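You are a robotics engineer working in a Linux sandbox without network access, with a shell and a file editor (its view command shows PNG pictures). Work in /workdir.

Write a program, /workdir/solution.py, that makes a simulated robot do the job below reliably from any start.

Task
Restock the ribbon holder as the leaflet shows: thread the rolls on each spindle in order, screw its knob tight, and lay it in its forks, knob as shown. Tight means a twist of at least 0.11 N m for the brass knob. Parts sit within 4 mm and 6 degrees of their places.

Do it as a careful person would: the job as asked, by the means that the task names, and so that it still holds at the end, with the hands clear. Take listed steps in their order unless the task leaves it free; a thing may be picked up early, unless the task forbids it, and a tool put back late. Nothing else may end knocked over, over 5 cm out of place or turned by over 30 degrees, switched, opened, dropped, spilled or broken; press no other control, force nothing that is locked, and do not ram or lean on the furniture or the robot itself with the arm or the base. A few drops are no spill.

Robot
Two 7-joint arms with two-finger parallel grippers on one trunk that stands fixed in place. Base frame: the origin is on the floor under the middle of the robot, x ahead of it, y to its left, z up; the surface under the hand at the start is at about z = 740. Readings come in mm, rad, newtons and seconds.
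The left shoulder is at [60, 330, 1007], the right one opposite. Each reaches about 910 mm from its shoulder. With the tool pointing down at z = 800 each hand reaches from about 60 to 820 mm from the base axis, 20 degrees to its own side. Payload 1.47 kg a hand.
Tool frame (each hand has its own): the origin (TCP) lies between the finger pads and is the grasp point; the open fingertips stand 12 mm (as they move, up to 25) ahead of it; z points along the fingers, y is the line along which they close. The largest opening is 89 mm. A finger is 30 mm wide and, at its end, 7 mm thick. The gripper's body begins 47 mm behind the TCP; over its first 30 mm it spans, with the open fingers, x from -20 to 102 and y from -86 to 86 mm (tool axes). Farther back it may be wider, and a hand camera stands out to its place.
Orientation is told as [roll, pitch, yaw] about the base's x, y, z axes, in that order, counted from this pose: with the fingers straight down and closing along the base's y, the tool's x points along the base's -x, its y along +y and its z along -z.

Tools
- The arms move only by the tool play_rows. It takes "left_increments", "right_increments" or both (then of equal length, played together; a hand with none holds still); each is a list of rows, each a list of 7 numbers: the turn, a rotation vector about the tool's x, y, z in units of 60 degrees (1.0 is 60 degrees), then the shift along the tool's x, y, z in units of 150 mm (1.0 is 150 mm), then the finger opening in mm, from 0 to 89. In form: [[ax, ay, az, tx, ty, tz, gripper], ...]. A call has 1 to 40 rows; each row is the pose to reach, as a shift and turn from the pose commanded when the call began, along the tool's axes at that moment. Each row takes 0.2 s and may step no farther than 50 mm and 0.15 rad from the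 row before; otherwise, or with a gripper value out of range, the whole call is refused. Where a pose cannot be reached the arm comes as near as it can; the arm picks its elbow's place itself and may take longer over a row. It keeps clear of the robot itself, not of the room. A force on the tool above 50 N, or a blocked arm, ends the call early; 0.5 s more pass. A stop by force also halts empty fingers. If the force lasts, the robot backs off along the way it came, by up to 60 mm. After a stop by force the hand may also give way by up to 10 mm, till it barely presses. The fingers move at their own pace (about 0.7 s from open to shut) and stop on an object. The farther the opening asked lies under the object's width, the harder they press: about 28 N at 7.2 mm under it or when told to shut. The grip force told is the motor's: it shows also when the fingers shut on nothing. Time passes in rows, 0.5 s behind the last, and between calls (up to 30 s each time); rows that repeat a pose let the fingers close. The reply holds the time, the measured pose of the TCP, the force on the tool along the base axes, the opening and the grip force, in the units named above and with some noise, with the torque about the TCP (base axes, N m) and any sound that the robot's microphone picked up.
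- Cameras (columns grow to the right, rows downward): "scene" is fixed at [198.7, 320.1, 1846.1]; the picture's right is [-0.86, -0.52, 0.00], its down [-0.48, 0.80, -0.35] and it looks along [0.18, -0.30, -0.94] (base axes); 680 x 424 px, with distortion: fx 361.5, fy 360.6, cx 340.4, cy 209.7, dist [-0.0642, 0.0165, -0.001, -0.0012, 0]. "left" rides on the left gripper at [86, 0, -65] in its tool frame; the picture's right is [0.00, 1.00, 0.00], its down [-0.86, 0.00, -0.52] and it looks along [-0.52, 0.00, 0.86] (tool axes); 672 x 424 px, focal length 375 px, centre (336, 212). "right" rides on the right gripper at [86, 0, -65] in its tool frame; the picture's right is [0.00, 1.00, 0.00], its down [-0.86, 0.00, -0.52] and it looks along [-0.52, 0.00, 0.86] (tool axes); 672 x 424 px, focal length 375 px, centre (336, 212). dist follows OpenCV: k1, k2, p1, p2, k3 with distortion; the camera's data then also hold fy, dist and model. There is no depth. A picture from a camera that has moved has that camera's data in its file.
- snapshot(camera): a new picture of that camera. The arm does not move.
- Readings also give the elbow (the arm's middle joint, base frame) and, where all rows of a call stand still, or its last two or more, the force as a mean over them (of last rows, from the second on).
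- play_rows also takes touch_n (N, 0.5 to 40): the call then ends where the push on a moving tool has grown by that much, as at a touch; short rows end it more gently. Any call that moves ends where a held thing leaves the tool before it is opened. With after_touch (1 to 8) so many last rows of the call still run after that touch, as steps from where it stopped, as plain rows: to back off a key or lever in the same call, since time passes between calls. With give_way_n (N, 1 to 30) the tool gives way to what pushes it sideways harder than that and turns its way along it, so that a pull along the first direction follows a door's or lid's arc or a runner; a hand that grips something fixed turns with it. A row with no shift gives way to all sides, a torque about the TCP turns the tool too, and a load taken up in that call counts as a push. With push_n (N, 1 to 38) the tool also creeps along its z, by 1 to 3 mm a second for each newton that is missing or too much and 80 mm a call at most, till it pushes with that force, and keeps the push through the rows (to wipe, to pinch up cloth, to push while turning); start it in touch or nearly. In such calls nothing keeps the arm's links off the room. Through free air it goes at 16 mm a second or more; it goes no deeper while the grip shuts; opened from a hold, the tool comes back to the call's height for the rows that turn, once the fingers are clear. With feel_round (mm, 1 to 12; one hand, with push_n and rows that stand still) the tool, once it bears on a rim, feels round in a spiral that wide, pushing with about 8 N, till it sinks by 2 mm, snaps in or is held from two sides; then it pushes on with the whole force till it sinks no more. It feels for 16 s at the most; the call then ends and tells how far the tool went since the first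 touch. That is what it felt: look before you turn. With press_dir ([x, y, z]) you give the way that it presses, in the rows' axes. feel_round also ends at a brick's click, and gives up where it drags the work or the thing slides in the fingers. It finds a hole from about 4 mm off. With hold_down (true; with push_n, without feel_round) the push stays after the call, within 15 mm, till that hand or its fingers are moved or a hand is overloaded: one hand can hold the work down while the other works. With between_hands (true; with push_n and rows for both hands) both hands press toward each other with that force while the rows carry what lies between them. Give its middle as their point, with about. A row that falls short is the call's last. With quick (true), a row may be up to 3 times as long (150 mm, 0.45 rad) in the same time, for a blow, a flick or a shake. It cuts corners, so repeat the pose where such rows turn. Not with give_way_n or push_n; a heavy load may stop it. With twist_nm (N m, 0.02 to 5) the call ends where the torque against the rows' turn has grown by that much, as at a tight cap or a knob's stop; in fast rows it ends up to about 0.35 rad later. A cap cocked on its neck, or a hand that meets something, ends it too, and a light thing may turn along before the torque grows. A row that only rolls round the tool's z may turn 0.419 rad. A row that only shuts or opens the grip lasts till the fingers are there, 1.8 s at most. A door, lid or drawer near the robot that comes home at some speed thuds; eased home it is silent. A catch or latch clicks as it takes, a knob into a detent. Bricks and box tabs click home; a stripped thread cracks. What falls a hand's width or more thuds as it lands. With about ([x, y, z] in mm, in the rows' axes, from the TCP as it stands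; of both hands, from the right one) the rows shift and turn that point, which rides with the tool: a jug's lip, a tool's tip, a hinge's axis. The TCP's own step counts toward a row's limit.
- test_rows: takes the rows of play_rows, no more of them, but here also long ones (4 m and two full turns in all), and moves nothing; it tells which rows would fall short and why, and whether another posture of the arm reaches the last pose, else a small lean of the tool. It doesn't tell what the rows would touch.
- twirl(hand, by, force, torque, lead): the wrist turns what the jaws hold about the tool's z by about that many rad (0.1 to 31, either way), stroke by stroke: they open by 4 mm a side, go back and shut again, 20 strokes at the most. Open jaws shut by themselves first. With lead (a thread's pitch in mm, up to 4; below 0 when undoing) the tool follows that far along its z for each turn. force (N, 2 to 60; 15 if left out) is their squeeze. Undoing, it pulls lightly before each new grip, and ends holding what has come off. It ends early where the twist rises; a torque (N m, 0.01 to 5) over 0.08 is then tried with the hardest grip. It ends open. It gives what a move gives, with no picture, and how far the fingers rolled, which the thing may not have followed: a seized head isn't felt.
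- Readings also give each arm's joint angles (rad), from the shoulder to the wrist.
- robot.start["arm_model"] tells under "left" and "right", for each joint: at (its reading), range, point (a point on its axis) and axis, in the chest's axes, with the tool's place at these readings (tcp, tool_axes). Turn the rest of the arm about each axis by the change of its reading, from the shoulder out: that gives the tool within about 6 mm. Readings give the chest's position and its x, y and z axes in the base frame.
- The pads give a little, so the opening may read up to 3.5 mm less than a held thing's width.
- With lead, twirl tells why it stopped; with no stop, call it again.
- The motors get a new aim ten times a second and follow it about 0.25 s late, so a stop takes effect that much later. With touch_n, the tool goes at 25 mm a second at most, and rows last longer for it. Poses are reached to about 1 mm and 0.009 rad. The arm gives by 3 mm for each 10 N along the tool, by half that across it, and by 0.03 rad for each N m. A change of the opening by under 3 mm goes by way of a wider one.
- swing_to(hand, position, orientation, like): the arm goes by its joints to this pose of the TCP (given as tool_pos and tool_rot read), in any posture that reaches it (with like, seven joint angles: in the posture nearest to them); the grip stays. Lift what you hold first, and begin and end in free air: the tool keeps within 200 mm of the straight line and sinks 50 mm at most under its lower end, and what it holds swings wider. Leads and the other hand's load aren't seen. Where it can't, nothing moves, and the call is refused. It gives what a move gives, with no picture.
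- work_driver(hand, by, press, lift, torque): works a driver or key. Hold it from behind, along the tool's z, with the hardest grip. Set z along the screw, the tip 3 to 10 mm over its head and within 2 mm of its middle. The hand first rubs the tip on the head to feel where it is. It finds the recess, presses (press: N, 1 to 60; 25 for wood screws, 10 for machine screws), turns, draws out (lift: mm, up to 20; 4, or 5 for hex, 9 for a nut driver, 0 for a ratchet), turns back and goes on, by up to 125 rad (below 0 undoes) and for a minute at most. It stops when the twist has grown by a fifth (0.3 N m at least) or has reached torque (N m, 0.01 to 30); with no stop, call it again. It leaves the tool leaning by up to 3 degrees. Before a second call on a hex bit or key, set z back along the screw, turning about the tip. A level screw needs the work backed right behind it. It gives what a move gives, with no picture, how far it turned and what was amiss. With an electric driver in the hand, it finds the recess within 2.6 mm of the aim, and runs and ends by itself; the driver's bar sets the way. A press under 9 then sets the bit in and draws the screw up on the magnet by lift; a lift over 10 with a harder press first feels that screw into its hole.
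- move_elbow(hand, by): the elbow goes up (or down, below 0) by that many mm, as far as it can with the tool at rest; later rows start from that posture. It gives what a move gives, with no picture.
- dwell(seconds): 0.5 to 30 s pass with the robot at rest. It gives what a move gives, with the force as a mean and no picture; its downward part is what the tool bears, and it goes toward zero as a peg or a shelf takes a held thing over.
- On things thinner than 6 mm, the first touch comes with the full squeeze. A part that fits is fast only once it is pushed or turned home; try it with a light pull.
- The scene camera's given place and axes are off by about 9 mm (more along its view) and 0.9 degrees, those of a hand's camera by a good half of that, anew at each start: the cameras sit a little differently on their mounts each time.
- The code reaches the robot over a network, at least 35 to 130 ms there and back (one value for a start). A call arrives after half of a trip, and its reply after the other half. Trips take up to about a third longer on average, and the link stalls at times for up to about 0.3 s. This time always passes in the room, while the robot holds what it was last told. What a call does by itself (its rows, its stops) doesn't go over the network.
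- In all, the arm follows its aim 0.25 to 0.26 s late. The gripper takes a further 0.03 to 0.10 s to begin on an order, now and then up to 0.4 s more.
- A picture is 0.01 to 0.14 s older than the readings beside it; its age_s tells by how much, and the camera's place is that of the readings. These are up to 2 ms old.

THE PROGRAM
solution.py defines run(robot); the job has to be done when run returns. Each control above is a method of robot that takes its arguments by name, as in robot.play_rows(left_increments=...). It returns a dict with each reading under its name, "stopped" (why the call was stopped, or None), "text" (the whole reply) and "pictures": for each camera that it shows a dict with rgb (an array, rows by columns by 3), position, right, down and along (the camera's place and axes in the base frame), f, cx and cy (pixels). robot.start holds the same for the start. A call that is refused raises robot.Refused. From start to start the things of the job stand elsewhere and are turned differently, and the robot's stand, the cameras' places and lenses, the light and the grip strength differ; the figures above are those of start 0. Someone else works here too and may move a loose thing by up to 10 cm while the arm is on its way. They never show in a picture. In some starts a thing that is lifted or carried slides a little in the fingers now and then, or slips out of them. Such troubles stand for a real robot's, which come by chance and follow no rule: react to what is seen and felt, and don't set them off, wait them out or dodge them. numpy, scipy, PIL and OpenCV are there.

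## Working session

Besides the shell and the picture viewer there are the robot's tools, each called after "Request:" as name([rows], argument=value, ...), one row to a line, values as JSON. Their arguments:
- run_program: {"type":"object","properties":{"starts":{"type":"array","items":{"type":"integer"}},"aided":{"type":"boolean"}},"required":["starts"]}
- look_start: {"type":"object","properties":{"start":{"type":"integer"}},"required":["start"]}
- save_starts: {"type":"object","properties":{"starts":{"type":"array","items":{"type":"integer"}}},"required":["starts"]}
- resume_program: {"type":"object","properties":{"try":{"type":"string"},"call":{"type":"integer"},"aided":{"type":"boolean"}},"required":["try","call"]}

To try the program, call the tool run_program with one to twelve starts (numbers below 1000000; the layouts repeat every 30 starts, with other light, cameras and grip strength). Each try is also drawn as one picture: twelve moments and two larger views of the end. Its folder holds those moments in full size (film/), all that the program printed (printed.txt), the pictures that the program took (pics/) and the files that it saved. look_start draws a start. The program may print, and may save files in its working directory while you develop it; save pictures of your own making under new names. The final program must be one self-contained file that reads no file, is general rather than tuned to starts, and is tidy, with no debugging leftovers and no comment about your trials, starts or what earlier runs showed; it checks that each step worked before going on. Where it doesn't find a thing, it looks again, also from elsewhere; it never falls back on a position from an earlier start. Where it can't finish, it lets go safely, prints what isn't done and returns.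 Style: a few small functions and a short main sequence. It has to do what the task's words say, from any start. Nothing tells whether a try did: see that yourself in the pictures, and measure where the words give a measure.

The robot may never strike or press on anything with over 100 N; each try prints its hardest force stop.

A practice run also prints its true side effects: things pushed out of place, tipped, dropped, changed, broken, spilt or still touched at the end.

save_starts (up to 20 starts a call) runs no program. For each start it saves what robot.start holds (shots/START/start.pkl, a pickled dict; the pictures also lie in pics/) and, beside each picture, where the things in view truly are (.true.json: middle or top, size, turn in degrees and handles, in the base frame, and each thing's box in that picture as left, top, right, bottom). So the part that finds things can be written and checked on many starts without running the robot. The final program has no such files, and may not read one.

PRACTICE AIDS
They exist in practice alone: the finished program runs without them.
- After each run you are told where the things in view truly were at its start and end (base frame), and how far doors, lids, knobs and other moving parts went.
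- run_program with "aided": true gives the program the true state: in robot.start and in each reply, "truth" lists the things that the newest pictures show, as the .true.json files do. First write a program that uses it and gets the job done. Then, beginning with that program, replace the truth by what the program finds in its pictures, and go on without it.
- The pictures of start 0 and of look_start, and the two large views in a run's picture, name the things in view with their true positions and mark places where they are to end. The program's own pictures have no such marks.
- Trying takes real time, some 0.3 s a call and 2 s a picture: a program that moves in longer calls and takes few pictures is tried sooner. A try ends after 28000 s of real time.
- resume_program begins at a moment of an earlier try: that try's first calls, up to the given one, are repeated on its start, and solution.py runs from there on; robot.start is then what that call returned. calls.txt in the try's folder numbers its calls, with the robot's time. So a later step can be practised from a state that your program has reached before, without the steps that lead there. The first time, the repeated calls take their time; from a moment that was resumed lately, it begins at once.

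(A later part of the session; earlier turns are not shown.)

View /workdir/dev/m.png

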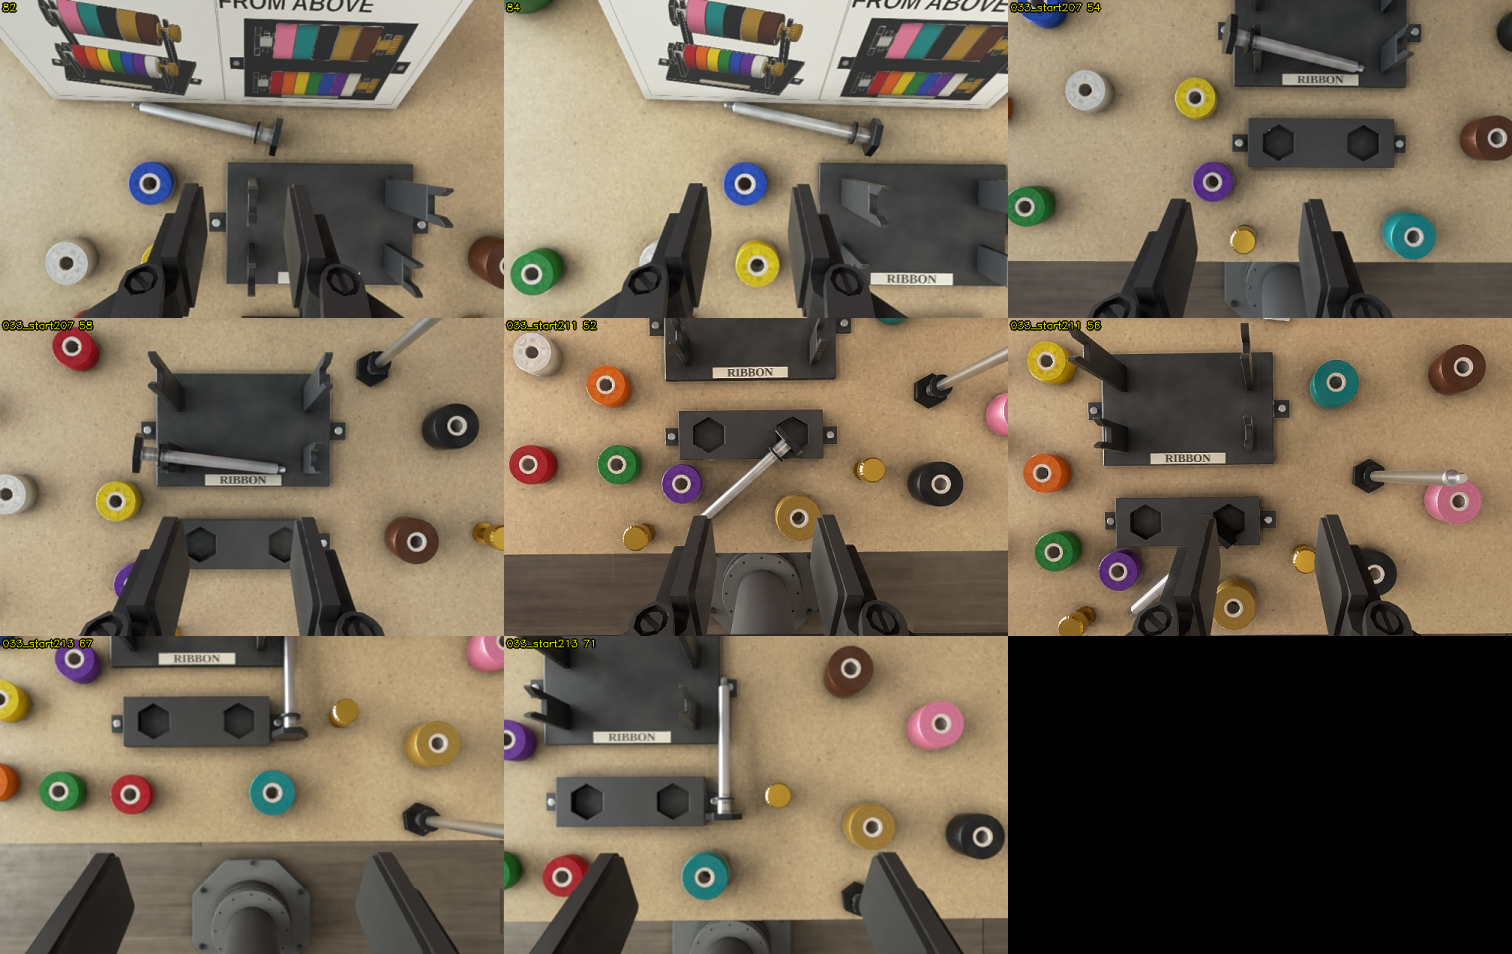

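```bash
cd /workdir; ls; wc -l src/*.py; cat build.sh; cat src/a_motion.py
```

```text
__pycache__
build.sh
dev
old
pics
runs
shots
solution.py
src
start0
  223 src/a_motion.py
  125 src/b_vision.py
  256 src/c_parts.py
   72 src/d_bench.py
  136 src/e_cell.py
  193 src/f_plan.py
  155 src/g_hand.py
  307 src/h_job.py
 1467 total
#!/bin/sh
cd /workdir; if [ "$1" = final ]; then cat src/*.py > solution.py; else cat src/*.py dev/wrap.py > solution.py; fi
python3 -m py_compile solution.py && (python3 -m pyflakes solution.py 2>/dev/null; true)
"""Restocks the ribbon holder: seats both spindles in their sockets, then for each one threads its rolls,
screws its knob tight and lays it in its forks. Lengths are in mm, poses are 4 x 4 matrices in the base frame."""
import cv2
import numpy as np
from scipy.optimize import least_squares
from scipy.spatial.transform import Rotation as Rot

X, Y, Z = np.eye(3)
inv, norm = np.linalg.inv, np.linalg.norm


class Mishap(Exception):
    """A step went wrong and may be tried again."""


class Unfinished(Exception):
    """A step can't be done."""


# ---------------------------------------------------------------- geometry

def unit(v):
    return np.asarray(v, float) / norm(v)


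def turn(axis, degrees):
    return Rot.from_rotvec(np.radians(degrees) * np.asarray(axis, float)).as_matrix()


def upright(axis):
    """The least rotation that takes the base's z to this axis."""
    side = np.cross(Z, axis)
    return turn(unit(side) if norm(side) > 1e-9 else X, np.degrees(np.arctan2(norm(side), axis[2])))


def frame(point=(0, 0, 0), axes=np.eye(3)):
    pose = np.eye(4)
    pose[:3, :3], pose[:3, 3] = axes, point
    return pose


def place(pose, points):
    return np.asarray(points, float) @ pose[:3, :3].T + pose[:3, 3]


def shifted(pose, by):
    return frame(pose[:3, 3] + by, pose[:3, :3])


def raised(pose, z):
    return shifted(pose, max(z - pose[2, 3], 0) * Z)


def spun(pose, degrees):
    return pose @ frame(axes=turn(Z, degrees))


def twist(pose, six):
    """A pose shifted and turned a little, along its own axes."""
    return pose @ frame(six[:3], Rot.from_rotvec(six[3:]).as_matrix())


def difference(a, b):
    """The twist that takes one pose to another."""
    step = inv(a) @ b
    return np.r_[step[:3, 3], Rot.from_matrix(step[:3, :3]).as_rotvec()]


def line(a, b, step=40):
    six = difference(a, b)
    count = int(max(norm(six[:3]) / step, norm(six[3:]) / 0.14)) + 1
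    return [twist(a, six * k / count) for k in range(1, count + 1)]


def circle(radius, z, count=48):
    angles = np.linspace(0, 2 * np.pi, count, endpoint=False)
    return np.c_[radius * np.cos(angles), radius * np.sin(angles), np.full(count, z)]


def corners(boxes):
    picks = np.array(np.meshgrid([0, 1], [0, 1], [0, 1])).reshape(3, 8).T
    return np.where(picks, boxes[:, None, 1], boxes[:, None, 0])


def filled(low, high, spacing=11):
    """Points all through a box."""
    spans = [np.linspace(a, b, int((b - a) / spacing) + 2) for a, b in zip(low, high)]
    return np.stack(np.meshgrid(*spans), -1).reshape(-1, 3)


# ---------------------------------------------------------------- the arms

DOWN = np.diag([-1.0, 1.0, -1.0])
CAMERA, ALONG = np.array([86, 0, -65.0]), unit([-0.52, 0, 0.86])
HEEL = np.array([0, 0, -247.0])  # the wrist lies beside this point of the tool's axis, on the elbow's side
WRIST_OFFSET, WRIST_RADIUS, MOST_STRETCH = 76, 55, 616


def tool(heading, tilt):
    """Tool axes with the camera toward this heading, and raised by this tilt (degrees)."""
    return turn(Z, heading - 180) @ turn(Y, tilt) @ DOWN


def finger_reach(gap):
    """How far the fingertips stand ahead of the TCP at this opening."""
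    return np.sqrt(55 ** 2 - (gap / 2 - 9) ** 2) - 30


def gripper_boxes(gap):
    """The hand as boxes (low corner, high corner) in the tool frame; the first four are the fingers."""
    tip, y = finger_reach(gap), gap / 2
    boxes = [[(-15, y, tip - 18), (15, y + 8, tip)], [(-15, y, -50), (15, y + 18, tip - 18)]]
    boxes += [[(a[0], -b[1], a[2]), (b[0], -a[1], b[2])] for a, b in boxes]
    return np.array(boxes + [[(-20, -y - 42, -95), (20, y + 42, -47)], [(-30, -56, -125), (30, 56, -85)],
                             [(-46, -56, -300), (46, 56, -125)], [(30, -15, -130), (90, 15, -88)],
                             [(76, -15, -100), (112, 15, -60)]], float)


class Arm:
    def __init__(self, robot, side):
        self.robot, self.side, self.sign = robot, side, 1 if side == "left" else -1
        model = robot.start["arm_model"][side]
        self.shoulder = np.add(model["point"][0], robot.start["chest position"])
        self.roll_sign = np.sign(np.dot(model["axis"][6], model["tool_axes"][2]))
        self.opening, self.parked, self.balks = 89, False, 0
        self.load = self.in_hand = None  # the part held, and its pose in the tool frame
        self.mount, self.table_tint, self.bench = np.zeros(6), None, None  # as this arm's camera finds them
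        self.read(robot.start)

    def read(self, reply):
        def get(name):
            return reply[f"{self.side}_{name}"]
        self.pose = frame(get("tool_pos"), Rot.from_euler("xyz", get("tool_rot")).as_matrix() @ DOWN)
        self.gap, self.joints, self.stopped = get("finger_gap"), get("joint angles"), reply["stopped"]

    @property
    def askew(self):
        """Whether the elbow has wandered round the shoulder, or the wrist has turned over."""
        return abs(self.joints[2]) > 0.9 or abs(self.joints[4]) > 2 or self.joints[5] < 0

    @property
    def flipped(self):
        """Whether the shoulder has turned over, which leaves it little of its range."""
        return abs(self.joints[2]) > 1.6

    def stretch(self, pose):
        """The distance from shoulder to wrist that a pose needs."""
        x, y, z = place(inv(pose), self.shoulder) - HEEL
        return np.hypot(np.hypot(x, y) - WRIST_OFFSET, z)

    def wrists(self, pose):
        """Where the wrist is at a pose, with the elbow low, halfway or on top."""
        toward = (place(inv(pose), self.shoulder + np.outer([0, 300, 600], Z)) - HEEL) * [1, 1, 0]
        return place(pose, HEEL + WRIST_OFFSET * toward / norm(toward, axis=1, keepdims=True))

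    def within_reach(self, pose):
        inward = unit((self.shoulder - pose[:3, 3]) * [1, 1, 0])
        for _ in range(4):
            pose = shifted(pose, max(self.stretch(pose) - MOST_STRETCH - 2, 0) * inward)
        return pose

    def polar(self, pose):
        """A pose as distance, bearing and height from the shoulder, the tool's lean and its roll."""
        x, y, z = pose[:3, 3] - self.shoulder
        bearing = np.degrees(np.arctan2(y, x))
        axes = turn(Z, -bearing) @ pose[:3, :3]
        lean = upright(-axes[:, 2])
        camera = lean.T @ axes[:, 0]
        return np.array([np.hypot(x, y), bearing, z, *Rot.from_matrix(lean).as_rotvec()[:2],
                         np.degrees(np.arctan2(camera[1], camera[0]))])

    def unpolar(self, distance, bearing, z, lean_x, lean_y, roll):
        outward, lean = turn(Z, bearing), Rot.from_rotvec([lean_x, lean_y, 0]).as_matrix()
        return frame(self.shoulder + outward @ [distance, 0, z], outward @ lean @ tool(roll, 0))

    def arc(self, start, goal, step=40):
        """Poses on an arc round the shoulder that never winds the wrist up."""
        a, b = self.polar(start), self.polar(goal)
        if abs(a[5]) > 90 and a[5] * self.roll_sign * self.joints[6] > 0 and abs(self.joints[6]) > 1.5:
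            a[5] -= 360 * np.sign(a[5])
        d = b - a
        length = norm([d[0], np.radians(d[1]) * max(a[0], b[0]), d[2]])
        count = int(max(length / step, (norm(d[3:5]) + np.radians(abs(d[5]) + abs(d[1]))) / 0.14)) + 1
        return [self.unpolar(*a + d * k / count) for k in range(1, count + 1)]

    def play(self, poses, **options):
        """Plays poses as rows; tells whether they all ran."""
        for k in range(0, len(poses), 40):
            steps = [difference(self.pose, pose) for pose in poses[k:k + 40]]
            rows = [[*s[3:] / np.radians(60), *s[:3] / 150, self.opening] for s in steps]
            self.read(self.robot.play_rows(**{self.side + "_increments": rows}, **options))
            self.check_load()
            if self.stopped:
                return False
        return True

    def check_load(self):
        if self.load and (self.gap < self.load.width - 7 or "left the" in str(self.stopped)):
            part, self.load = self.load, None
            part.pose, part.lost, part.dropped = self.pose @ self.in_hand, True, True
            raise Mishap(f"the {part.name} slipped out of the fingers")

    def move(self, goal, step=40, **options):
        return self.play(line(self.pose, goal, step) + [goal], **options)

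    def settle(self, goal, point=(0, 0, 0), tolerance=0.5):
        """Moves until a point of the tool reads as it would at the goal."""
        for _ in range(5):
            if norm((place(goal, point) - place(self.pose, point)) * [1, 1, 0.5]) < tolerance:
                return
            self.move(goal)

    def swing(self, pose, joints):
        position, angles = list(pose[:3, 3]), list(Rot.from_matrix(pose[:3, :3] @ DOWN).as_euler("xyz"))
        self.read(self.robot.swing_to(hand=self.side, position=position, orientation=angles, like=joints))
        self.check_load()

    def grip(self, opening):
        self.opening = opening
        self.play([self.pose] * 2)

    def look(self):
        return View(self.robot.snapshot(camera=self.side)["pictures"][self.side], self)
```

```bash
cd /workdir; cat src/b_vision.py src/c_parts.py
```

```text
# ---------------------------------------------------------------- pictures

class View:
    """A hand camera's picture; what the fingers hide is NaN."""

    def __init__(self, picture, arm):
        axes = np.array([picture["right"], picture["down"], picture["along"]]).T
        self.told, self.arm = frame(picture["position"], Rot.from_matrix(axes).as_matrix()), arm
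        self.f, self.centre = picture["f"], np.array([picture["cx"], picture["cy"]]) - 0.5
        self.image = picture["rgb"].astype(np.float32)
        self.image[self.covered(place(arm.pose, corners(gripper_boxes(arm.gap)[:4])), 19)] = np.nan

    @property
    def pose(self):
        return twist(self.told, self.arm.mount)

    def project(self, points, pose=None):
        pose = self.pose if pose is None else pose
        local = (points - pose[:3, 3]) @ pose[:3, :3]
        return np.clip(local[..., :2] / np.maximum(local[..., 2:], 1) * self.f + self.centre, -9999, 9999)

    def hit(self, point, z):
        """Where the ray through a point meets this height."""
        eye = self.pose[:3, 3]
        return eye + (point - eye) * (z - eye[2]) / (point[2] - eye[2])

    def covered(self, solids, margin=7):
        """Which pixels show these convex solids."""
        mask = np.zeros(self.image.shape[:2], np.uint8)
        for points in solids:
            cv2.fillConvexPoly(mask, cv2.convexHull(self.project(points).astype(np.int32)), 1)
        return cv2.dilate(mask, np.ones((margin, margin))) > 0

    def sample(self, points, image=None):
        """The picture (or a map of its size) at a two-dimensional array of points."""
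        pixels = self.project(points).astype(np.float32)
        return cv2.remap(self.image if image is None else image, pixels[..., 0], pixels[..., 1],
                         cv2.INTER_LINEAR, borderValue=(np.nan,) * 3)


def lightness(colours):
    return np.log(colours.min(-1) + 40)


def darkness(colours):
    return -np.log(np.maximum(colours[..., 0] - 0.6 * colours[..., 2], 0) + 50)


def brassiness(colours):
    return np.log((colours[..., 0] + 20) / (colours[..., 2] + 20))


def tint(colours):
    logs = np.log(colours + 12)
    return logs - logs.mean(-1, keepdims=True)


def round_edge(radius, z, inward=False, facing=0):
    """Rows of point, normal toward the darker side, and which way that must face to be seen."""
    return np.c_[circle(radius, z), circle(-1 if inward else 1, 0), np.full(48, facing)]


def find_edges(view, pose, outline, feature, reach):
    """Where the feature falls along each normal: the points, the planes through their rays, and a weight."""
    points, normals = place(pose, outline[:, :3]), outline[:, 3:6] @ pose[:3, :3].T
    eye = view.pose[:3, 3]
    pixel = norm(eye - pose[:3, 3]) / view.f
    steps = np.arange(-reach - pixel, reach + pixel * 1.01, pixel / 4)
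    profile = feature(view.sample(points[:, None] + steps[:, None] * normals[:, None]))
    fall = np.nan_to_num(cv2.GaussianBlur(profile[:, :-6] - profile[:, 6:], (5, 1), 0))
    best = np.clip(fall.argmax(1), 1, fall.shape[1] - 2)
    a, b, c = (fall[np.arange(len(best)), best + k] for k in (-1, 0, 1))
    offset = steps[best + 3] + pixel / 8 * np.clip((a - c) / np.minimum(a - 2 * b + c, -1e-6), -1, 1)
    found = points + offset[:, None] * normals
    planes = np.cross(found - eye, np.cross(pose[:3, 2], normals))
    planes /= norm(planes, axis=1, keepdims=True)
    seen = (np.sum(normals * (eye - points), 1) * outline[:, 6] >= 0) & ~np.isnan(profile).any(1)
    return outline[seen, :3], found[seen], planes[seen], np.clip(b[seen], 0, 1) / pixel, np.full(seen.sum(), pixel)


def trace(views, pose, outline, feature, slack, reaches=(4, 2, 1)):
    """Fits an outline to the pictures' edges, within the slack of each of the pose's six freedoms.
    Returns the pose and the share of the outline in view that lies on an edge."""
    six, slack, share = np.zeros(6), np.array(slack, float), 0
    for reach in reaches:
        parts = [find_edges(view, twist(pose, six), outline, feature, reach) for view in views]
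        local, found, planes, weight, pixel = (np.concatenate(column) for column in zip(*parts))
        if len(local) < 12:
            return pose, 0
        normals = planes @ pose[:3, :3]
        slopes = np.c_[normals, np.cross(Rot.from_rotvec(six[3:]).apply(local), normals)] * slack
        for scale in np.geomspace(reach, 0.4 * np.median(pixel), 6):
            miss = np.sum(planes * (found - place(twist(pose, six), local)), 1)
            w = 10 * weight ** 2 / (1 + (miss / scale) ** 2) ** 2
            so_far = six / np.maximum(slack, 1e-9)
            six += slack * np.linalg.solve(slopes.T * w @ slopes + np.eye(6), slopes.T * w @ miss - so_far)
        on_edge = (abs(miss) < 0.7 * pixel + 0.2) & (weight * pixel > 0.08)
        share = on_edge.sum() / max(len(miss), len(outline) / 4)
    return twist(pose, six), share


def top_view(middle, half, z, step=2.0):
    xs, ys = (np.arange(-h, h + 1, step) + m for m, h in zip(middle, half))
    return np.stack(np.meshgrid(xs, ys, [z], indexing="ij"), -1)[:, :, 0]


def band_mean(image, inner, outer, step=2.0):
    """The mean over a ring round each point of a top view."""
    span = np.arange(-(outer // step), outer // step + 1) * step
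    distance = np.hypot(span, span[:, None])
    kernel = ((distance >= inner) & (distance <= outer)).astype(np.float32)
    known = cv2.filter2D(np.isfinite(image).astype(np.float32), -1, kernel)
    total = cv2.filter2D(np.nan_to_num(image), -1, kernel)
    return np.where(known > 0.6 * kernel.sum(), total / (known + 1e-6), np.nan)


def peaks(score, grid, floor, apart=30, most=30):
    score, found = np.nan_to_num(score, nan=-9), []
    while len(found) < most and score.max() > floor:
        point = grid[np.unravel_index(score.argmax(), score.shape)]
        found.append(point)
        score[norm(grid - point, axis=-1) < apart] = -9
    return found


# ---------------------------------------------------------------- the parts

TABLE = 740.0
# The leaflet's rolls from the hex head on; colours are shares of a roll's white core.
NARROW = {"red": (0.75, 0.19, 0.24), "orange": (0.92, 0.50, 0.20), "yellow": (0.94, 0.89, 0.21),
          "green": (0.22, 0.61, 0.33), "blue": (0.21, 0.38, 0.84), "purple": (0.46, 0.27, 0.73),
          "white": (0.95, 0.98, 1.00)}
WIDE = {"pink": (0.95, 0.60, 0.79), "teal": (0.16, 0.63, 0.67), "black": (0.19, 0.20, 0.22),
        "gold": (0.74, 0.62, 0.32), "brown": (0.40, 0.27, 0.22)}
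RIBBONS = {**NARROW, **WIDE}
COLOURS = {**RIBBONS, "knob": (0.85, 0.68, 0.22), "spindle": (0.5, 0.5, 0.52), "table": (0.82, 0.76, 0.64)}
# Each part as cylinders along its z: radius, from, to.
SHAPES = {**{name: [(26, 0, 19.6)] for name in NARROW}, **{name: [(29, 0, 27.8)] for name in WIDE},
          "knob": [(14, 0, 3), (7.5, 3, 21), (16, 21, 33)],
          "spindle": [(22, 0, 7), (7.5, 7, 25), (14, 25, 28), (7, 28, 173), (4, 173, 183)]}
COLLAR, SHOULDER, TIP = 28, 172.3, 183
FLAT = (9, 9, 0, 0, 0, 0)


class Part:
    def __init__(self, name, pose=None, shape=None):
        self.name, self.pose, self.lost, self.loose = name, pose, pose is None, True
        self.dropped = False
        self.kind = "roll" if name in RIBBONS else name
        self.shape = shape or SHAPES[name]
        self.height = self.shape[-1][2]
        self.width = 14 if name == "spindle" else 2 * max(radius for radius, _, _ in self.shape)

    @property
    def standing(self):
        return self.pose[2, 2] > 0.95

    @property
    def middle(self):
        return place(self.pose, self.height / 2 * Z)

    def solids(self, pose=None, inset=0):
        """Points on each of its cylinders."""
        pose = self.pose if pose is None else pose
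        return [place(pose, np.vstack([circle(r, z, int(r * 0.7) + 2)
                                       for z in np.linspace(low + inset, high - inset, int((high - low) / 11) + 2)
                                       for r in np.arange(radius - inset, 2.5, -14)]))
                for radius, low, high in self.shape]

    def rests(self):
        """The poses in which it can rest on the table, standing first."""
        lean, z = {"knob": (87, 15), "spindle": (94.5, 20.5)}.get(self.name, (90, self.width / 2))
        lying = frame([0 if self.name == "spindle" else -self.height / 2, 0, z], turn(Y, lean))
        return [frame(), lying] + [frame(self.height * Z, turn(Y, 180))] * (self.name == "knob")


class Assembly(Part):
    """A spindle with its rolls and its knob on; its bands are their colours, radii and places along it."""

    def __init__(self, rolls, pose):
        radius, pitch = rolls[0].width / 2, rolls[0].height
        knob = [(r, low + SHOULDER, high + SHOULDER) for r, low, high in SHAPES["knob"]]
        super().__init__("assembly", pose, SHAPES["spindle"][:3] + [(radius, COLLAR, SHOULDER)] + knob)
        self.play = SHOULDER - COLLAR - pitch * len(rolls)
        self.bands = [(roll.name, radius, COLLAR + (k + share) * pitch) for k, roll in enumerate(rolls)
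                      for share in (0.2, 0.8) if roll.name not in ("white", "black")]
        self.bands += [("knob", 16, SHOULDER + z) for z in (23, 31)]


def height(name):
    return SHAPES[name][-1][2]


def hex_edges():
    flats = [turn(Z, angle) for angle in range(30, 390, 60)]
    return np.array([[*axes @ [20, y, 7], *axes @ X, 0] for axes in flats for y in np.linspace(-9, 9, 8)])


def outline(name):
    """The edges by which a part is located, and the feature that falls across them."""
    if name == "knob":
        return np.r_[round_edge(15.5, 32.5, facing=-1), round_edge(14, 0, facing=1)], brassiness
    if name == "assembly":
        return np.r_[round_edge(14, SHOULDER + 3), round_edge(14, SHOULDER, facing=1)], brassiness
    if name == "spindle":
        return hex_edges(), darkness
    second = round_edge(26, height(name), facing=-1) if name == "white" else round_edge(12.25, height(name))
    return np.r_[round_edge(7.8, height(name), inward=True), second], lightness


def best_trace(views, name, guesses, slack):
    """The best fit of a part's outline from several first guesses, with the share of it that lies on an edge."""
    return max((trace(views, guess, *outline(name), slack, (4, 3, 2, 1.5, 1)) for guess in guesses),
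               key=lambda fit: fit[1])


def shade_of(view, name):
    """The tint that a colour has in this camera."""
    return view.arm.table_tint + tint(200 * np.array(COLOURS[name])) - tint(200 * np.array(COLOURS["table"]))


def shows(view, points, name, rather_than):
    """Whether most of these points look more like one colour than like another."""
    tints = tint(view.sample(points[None])[0])
    lead = norm(tints - shade_of(view, rather_than), axis=1) - norm(tints - shade_of(view, name), axis=1)
    return np.sum(lead > 0) > max(np.sum(lead < 0), len(points) / 5)


def ribbon_colour(view, top):
    """Which roll has its upper face here, if any."""
    rings = view.sample(place(top, [circle(10, 0), circle(19, 0)]))
    if np.isnan(rings[0]).mean() > 0.2:
        return None
    core, ribbon = np.median(np.nan_to_num(rings), 1)
    misses = {name: norm(ribbon / (core + 1e-6) - colour) for name, colour in RIBBONS.items()}
    name = min(misses, key=misses.get)
    return name if misses[name] < 0.3 else None


def find_rolls(view, middle, half):
    """The rolls that lie flat on the table in one picture: their poses by colour."""
    grid = top_view(middle, half, TABLE + 24)
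    light = lightness(view.sample(grid))
    ring = band_mean(light, 8.5, 11.5)
    spread = np.sqrt(np.maximum(band_mean(light ** 2, 8.5, 11.5) - ring ** 2, 0))
    rolls = {}
    for point in peaks(ring - spread - band_mean(light, 0, 5), grid, 0.25):
        name = ribbon_colour(view, frame(point))
        if name and name not in rolls:
            top = height(name) * Z
            guess = frame(view.hit(point, TABLE + top[2]) - top)
            pose, share = trace([view], guess, *outline(name), (9, 9, 9, 0, 0, 0), (2, 1.5, 1))
            if share > 0.75:
                perched = pose[2, 3] > TABLE + 5 and norm(view.pose[:3, 3] - point) < 220
                rolls[name] = pose if perched else frame(view.hit(place(pose, top), TABLE + top[2]) - top)
    return rolls


def calibrate(arm, views, middle, half):
    """Finds how the camera sits on its mount from the rolls that its pictures show; returns their poses."""
    seen = [(view, name, place(pose, height(name) * Z)) for view in views
            for name, pose in find_rolls(view, middle, half).items()]
    names = sorted({name for _, name, _ in seen})
    if len(seen) - len(names) < 4:
        raise Mishap("too few rolls are in view")
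    tops = np.array([np.median([top for _, n, top in seen if n == name], 0) for name in names])
    seen = [(view, names.index(name), view.project(top)) for view, name, top in seen]

    def misses(x):
        arm.mount = x[:6] * [4, 4, 4, 0.01, 0.01, 0.01]
        poses, points = {view: view.pose for view in views}, tops + x[6:].reshape(-1, 2) @ [X, Y]
        return np.r_[np.ravel([view.project(points[k], poses[view]) - pixel for view, k, pixel in seen]), 0.15 * x[:6]]

    x = np.zeros(6 + 2 * len(names))
    for loss, scale in ("soft_l1", 1.0), ("cauchy", 0.25):
        x = least_squares(misses, x, loss=loss, f_scale=scale).x
    misses(x)
    return {name: frame([*(top[:2] + d), TABLE]) for name, top, d in zip(names, tops, x[6:].reshape(-1, 2))}


def likeness(view, name, known):
    """A map of how much each pixel looks like this part rather than the table; known solids count for less."""
    wanted = tint(200 * np.array(COLOURS[name])) - tint(200 * np.array(COLOURS["table"]))
    like = 2 * (tint(view.image) - view.arm.table_tint) @ wanted / (wanted @ wanted) - 0.4
    table = table_colours(view)
    shade = view.image / np.nanpercentile(table if np.isfinite(table).any() else view.image.reshape(-1, 3), 75, 0)
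    if name == "knob":  # glare pales the brass, but brightens it
        like = np.maximum(like, -0.5) + np.maximum(shade[..., 1] - 1.03, 0) / 0.15
    if name == "spindle":
        like = np.maximum(like * (shade[..., 0] < 1), (0.55 - shade[..., 0]) / 0.15)
    return np.clip(like, 0, np.where(view.covered(known), 0.4 if name == "spindle" else 0.55, 1)).astype(np.float32)


def support(maps, points):
    """For each row of points, how far the maps agree that they lie inside the part."""
    samples = np.concatenate([view.sample(points, image) for view, image in maps], 1)
    return np.nansum(samples, 1) / np.maximum(np.isfinite(samples).sum(1), min(len(maps), 1.5) * 0.9 * points.shape[1])


def spill(maps, solids):
    """How far the maps show the part just outside these solids."""
    rims = [image[view.covered(solids, 11) & ~view.covered(solids, 1)] for view, image in maps]
    return np.nan_to_num(np.nanmean(np.concatenate(rims)))


def fit_rest(maps, points, seed, yaws):
    """The place and yaw near a seed at which the points have the most support."""
    moves = np.unique(filled([-1] * 3, [1] * 3, 2) * [1, 1, 0.5 * (len(yaws) > 1)], axis=0)
    tries = np.array([[*seed[:2], yaw] for yaw in yaws]) + (0 if len(yaws) > 1 else 11 * moves)
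    for size, keep in (8, 24), (5, 16), (3, 8), (2, 4), (1, 4), (1, 1):
        tries = (tries[:, None] + size * moves).reshape(-1, 3)
        axes = Rot.from_euler("z", tries[:, 2:], degrees=True).as_matrix()
        scores = support(maps, points @ axes.transpose(0, 2, 1) + (tries * [1, 1, 0] + TABLE * Z)[:, None])
        best = scores.reshape(-1, len(moves)).argmax(1) + np.arange(0, len(tries), len(moves))
        tries = tries[best[np.argsort(-scores[best])[:keep]]]
    return scores.max(), frame([*tries[0, :2], TABLE], turn(Z, tries[0, 2]))


def find_part(views, part, known, spots):
    """Where a part rests, in any attitude, near one of the spots on the table; None if nowhere."""
    maps = [(view, likeness(view, part.name, known)) for view in views]
    core = np.r_[circle(8, 5, 6), circle(3, 12, 3)]
    coarse = np.concatenate([support(maps, chunk[:, None] + core) for chunk in np.array_split(spots, 4)])
    fits, favour = [], (0, 0.1) if part.name == "spindle" else (0.02 if part.dropped else 0.2, 0, 0)
    for seed in peaks(coarse, spots, 0.45, 25, 5):
        for k, rest in enumerate(part.rests()):
            solids = part.solids(rest, 1.2)
            points = np.vstack(solids[:3] if k == 0 else solids)
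            half_turn = 90 if part.kind == "roll" else 180
            score, pose = fit_rest(maps, points, seed, range(-half_turn, half_turn, 8) if k == 1 else [0])
            if score > 0.68:
                slop = spill(maps, part.solids(pose @ rest)) if part.name == "knob" else 0
                fits.append((score + favour[k] - slop, pose @ rest))
    return max(fits, key=lambda fit: fit[0], default=(0, None))[1]


def hue_map(view, name):
    """How much each pixel has this colour's hue, whatever its depth of colour."""
    grey = shade_of(view, "spindle")
    tints, wanted = tint(view.image) - grey, shade_of(view, name) - grey
    along = tints @ unit(wanted)
    across = norm(tints - along[..., None] * unit(wanted), axis=-1)
    return np.clip(np.minimum(4 * along / norm(wanted) - 1.6, 2 - 6 * across / (abs(along) + 0.1)), 0, 1)


def assembly_support(maps, whole, guesses):
    """For each guess (middle, then axis), how well each band in view fills its outline with its colour and ends there."""
    middles, axes, scores = guesses[:, :3], guesses[:, 3:], []
    for view, images in maps:
        side = np.cross(axes, view.pose[:3, 3] - middles)
        side /= norm(side, axis=1, keepdims=True)
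        front = np.cross(side, axes)
        ring = np.stack([a * side + np.sqrt(max(1 - a * a, 0)) * front for a in (-1.15, 1.15, -0.9, 0.9, -0.4, 0.4)], 1)
        for name, radius, z in whole.bands:
            samples = view.sample((middles + (z - whole.height / 2) * axes)[:, None] + radius * ring, images[name])
            scores.append(np.nan_to_num(samples - 0.3) @ [-0.2, -0.2, 0.25, 0.25, 0.25, 0.25])
    return np.sum(scores, 0) / (len(whole.bands) * min(len(maps), 3)) + 0.18


def find_assembly(views, whole, spots):
    """Where a full spindle lies or leans near these spots, by its sequence of colours; None if nowhere."""
    maps = [(view, {name: hue_map(view, name).astype(np.float32) for name, _, _ in whole.bands}) for view in views]
    random = np.random.default_rng(0)
    guesses = np.c_[random.choice(spots, 30000) + random.uniform(25, 100, (30000, 1)) * Z,
                    random.normal(size=(30000, 3)) * [1, 1, 0.15]]
    for spread in np.geomspace(14, 0.5, 20):
        guesses[:, 3:] /= norm(guesses[:, 3:], axis=1, keepdims=True)
        scores = assembly_support(maps, whole, guesses)
        best = guesses[np.argsort(-scores)[:60]]
        guesses = np.repeat(best, 40, 0) + spread * random.normal(size=(2400, 6)) * np.repeat([1, 0.015], 3)
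    middle, axis = np.split(best.mean(0), 2)
    return frame(middle - whole.height / 2 * axis, upright(unit(axis))) if scores.max() > 0.45 else None


def stud_contrast(view, tip):
    """How much a spindle's bright stud stands out from what is round it, within 4 mm of this place."""
    light = lightness(view.sample(top_view(tip[:2], (20, 20), tip[2] - 8, 1.0)))
    contrast = band_mean(light, 0, 4, 1.0) - band_mean(light, 10, 15, 1.0)
    return np.nan_to_num(contrast[17:24, 17:24]).max()
```

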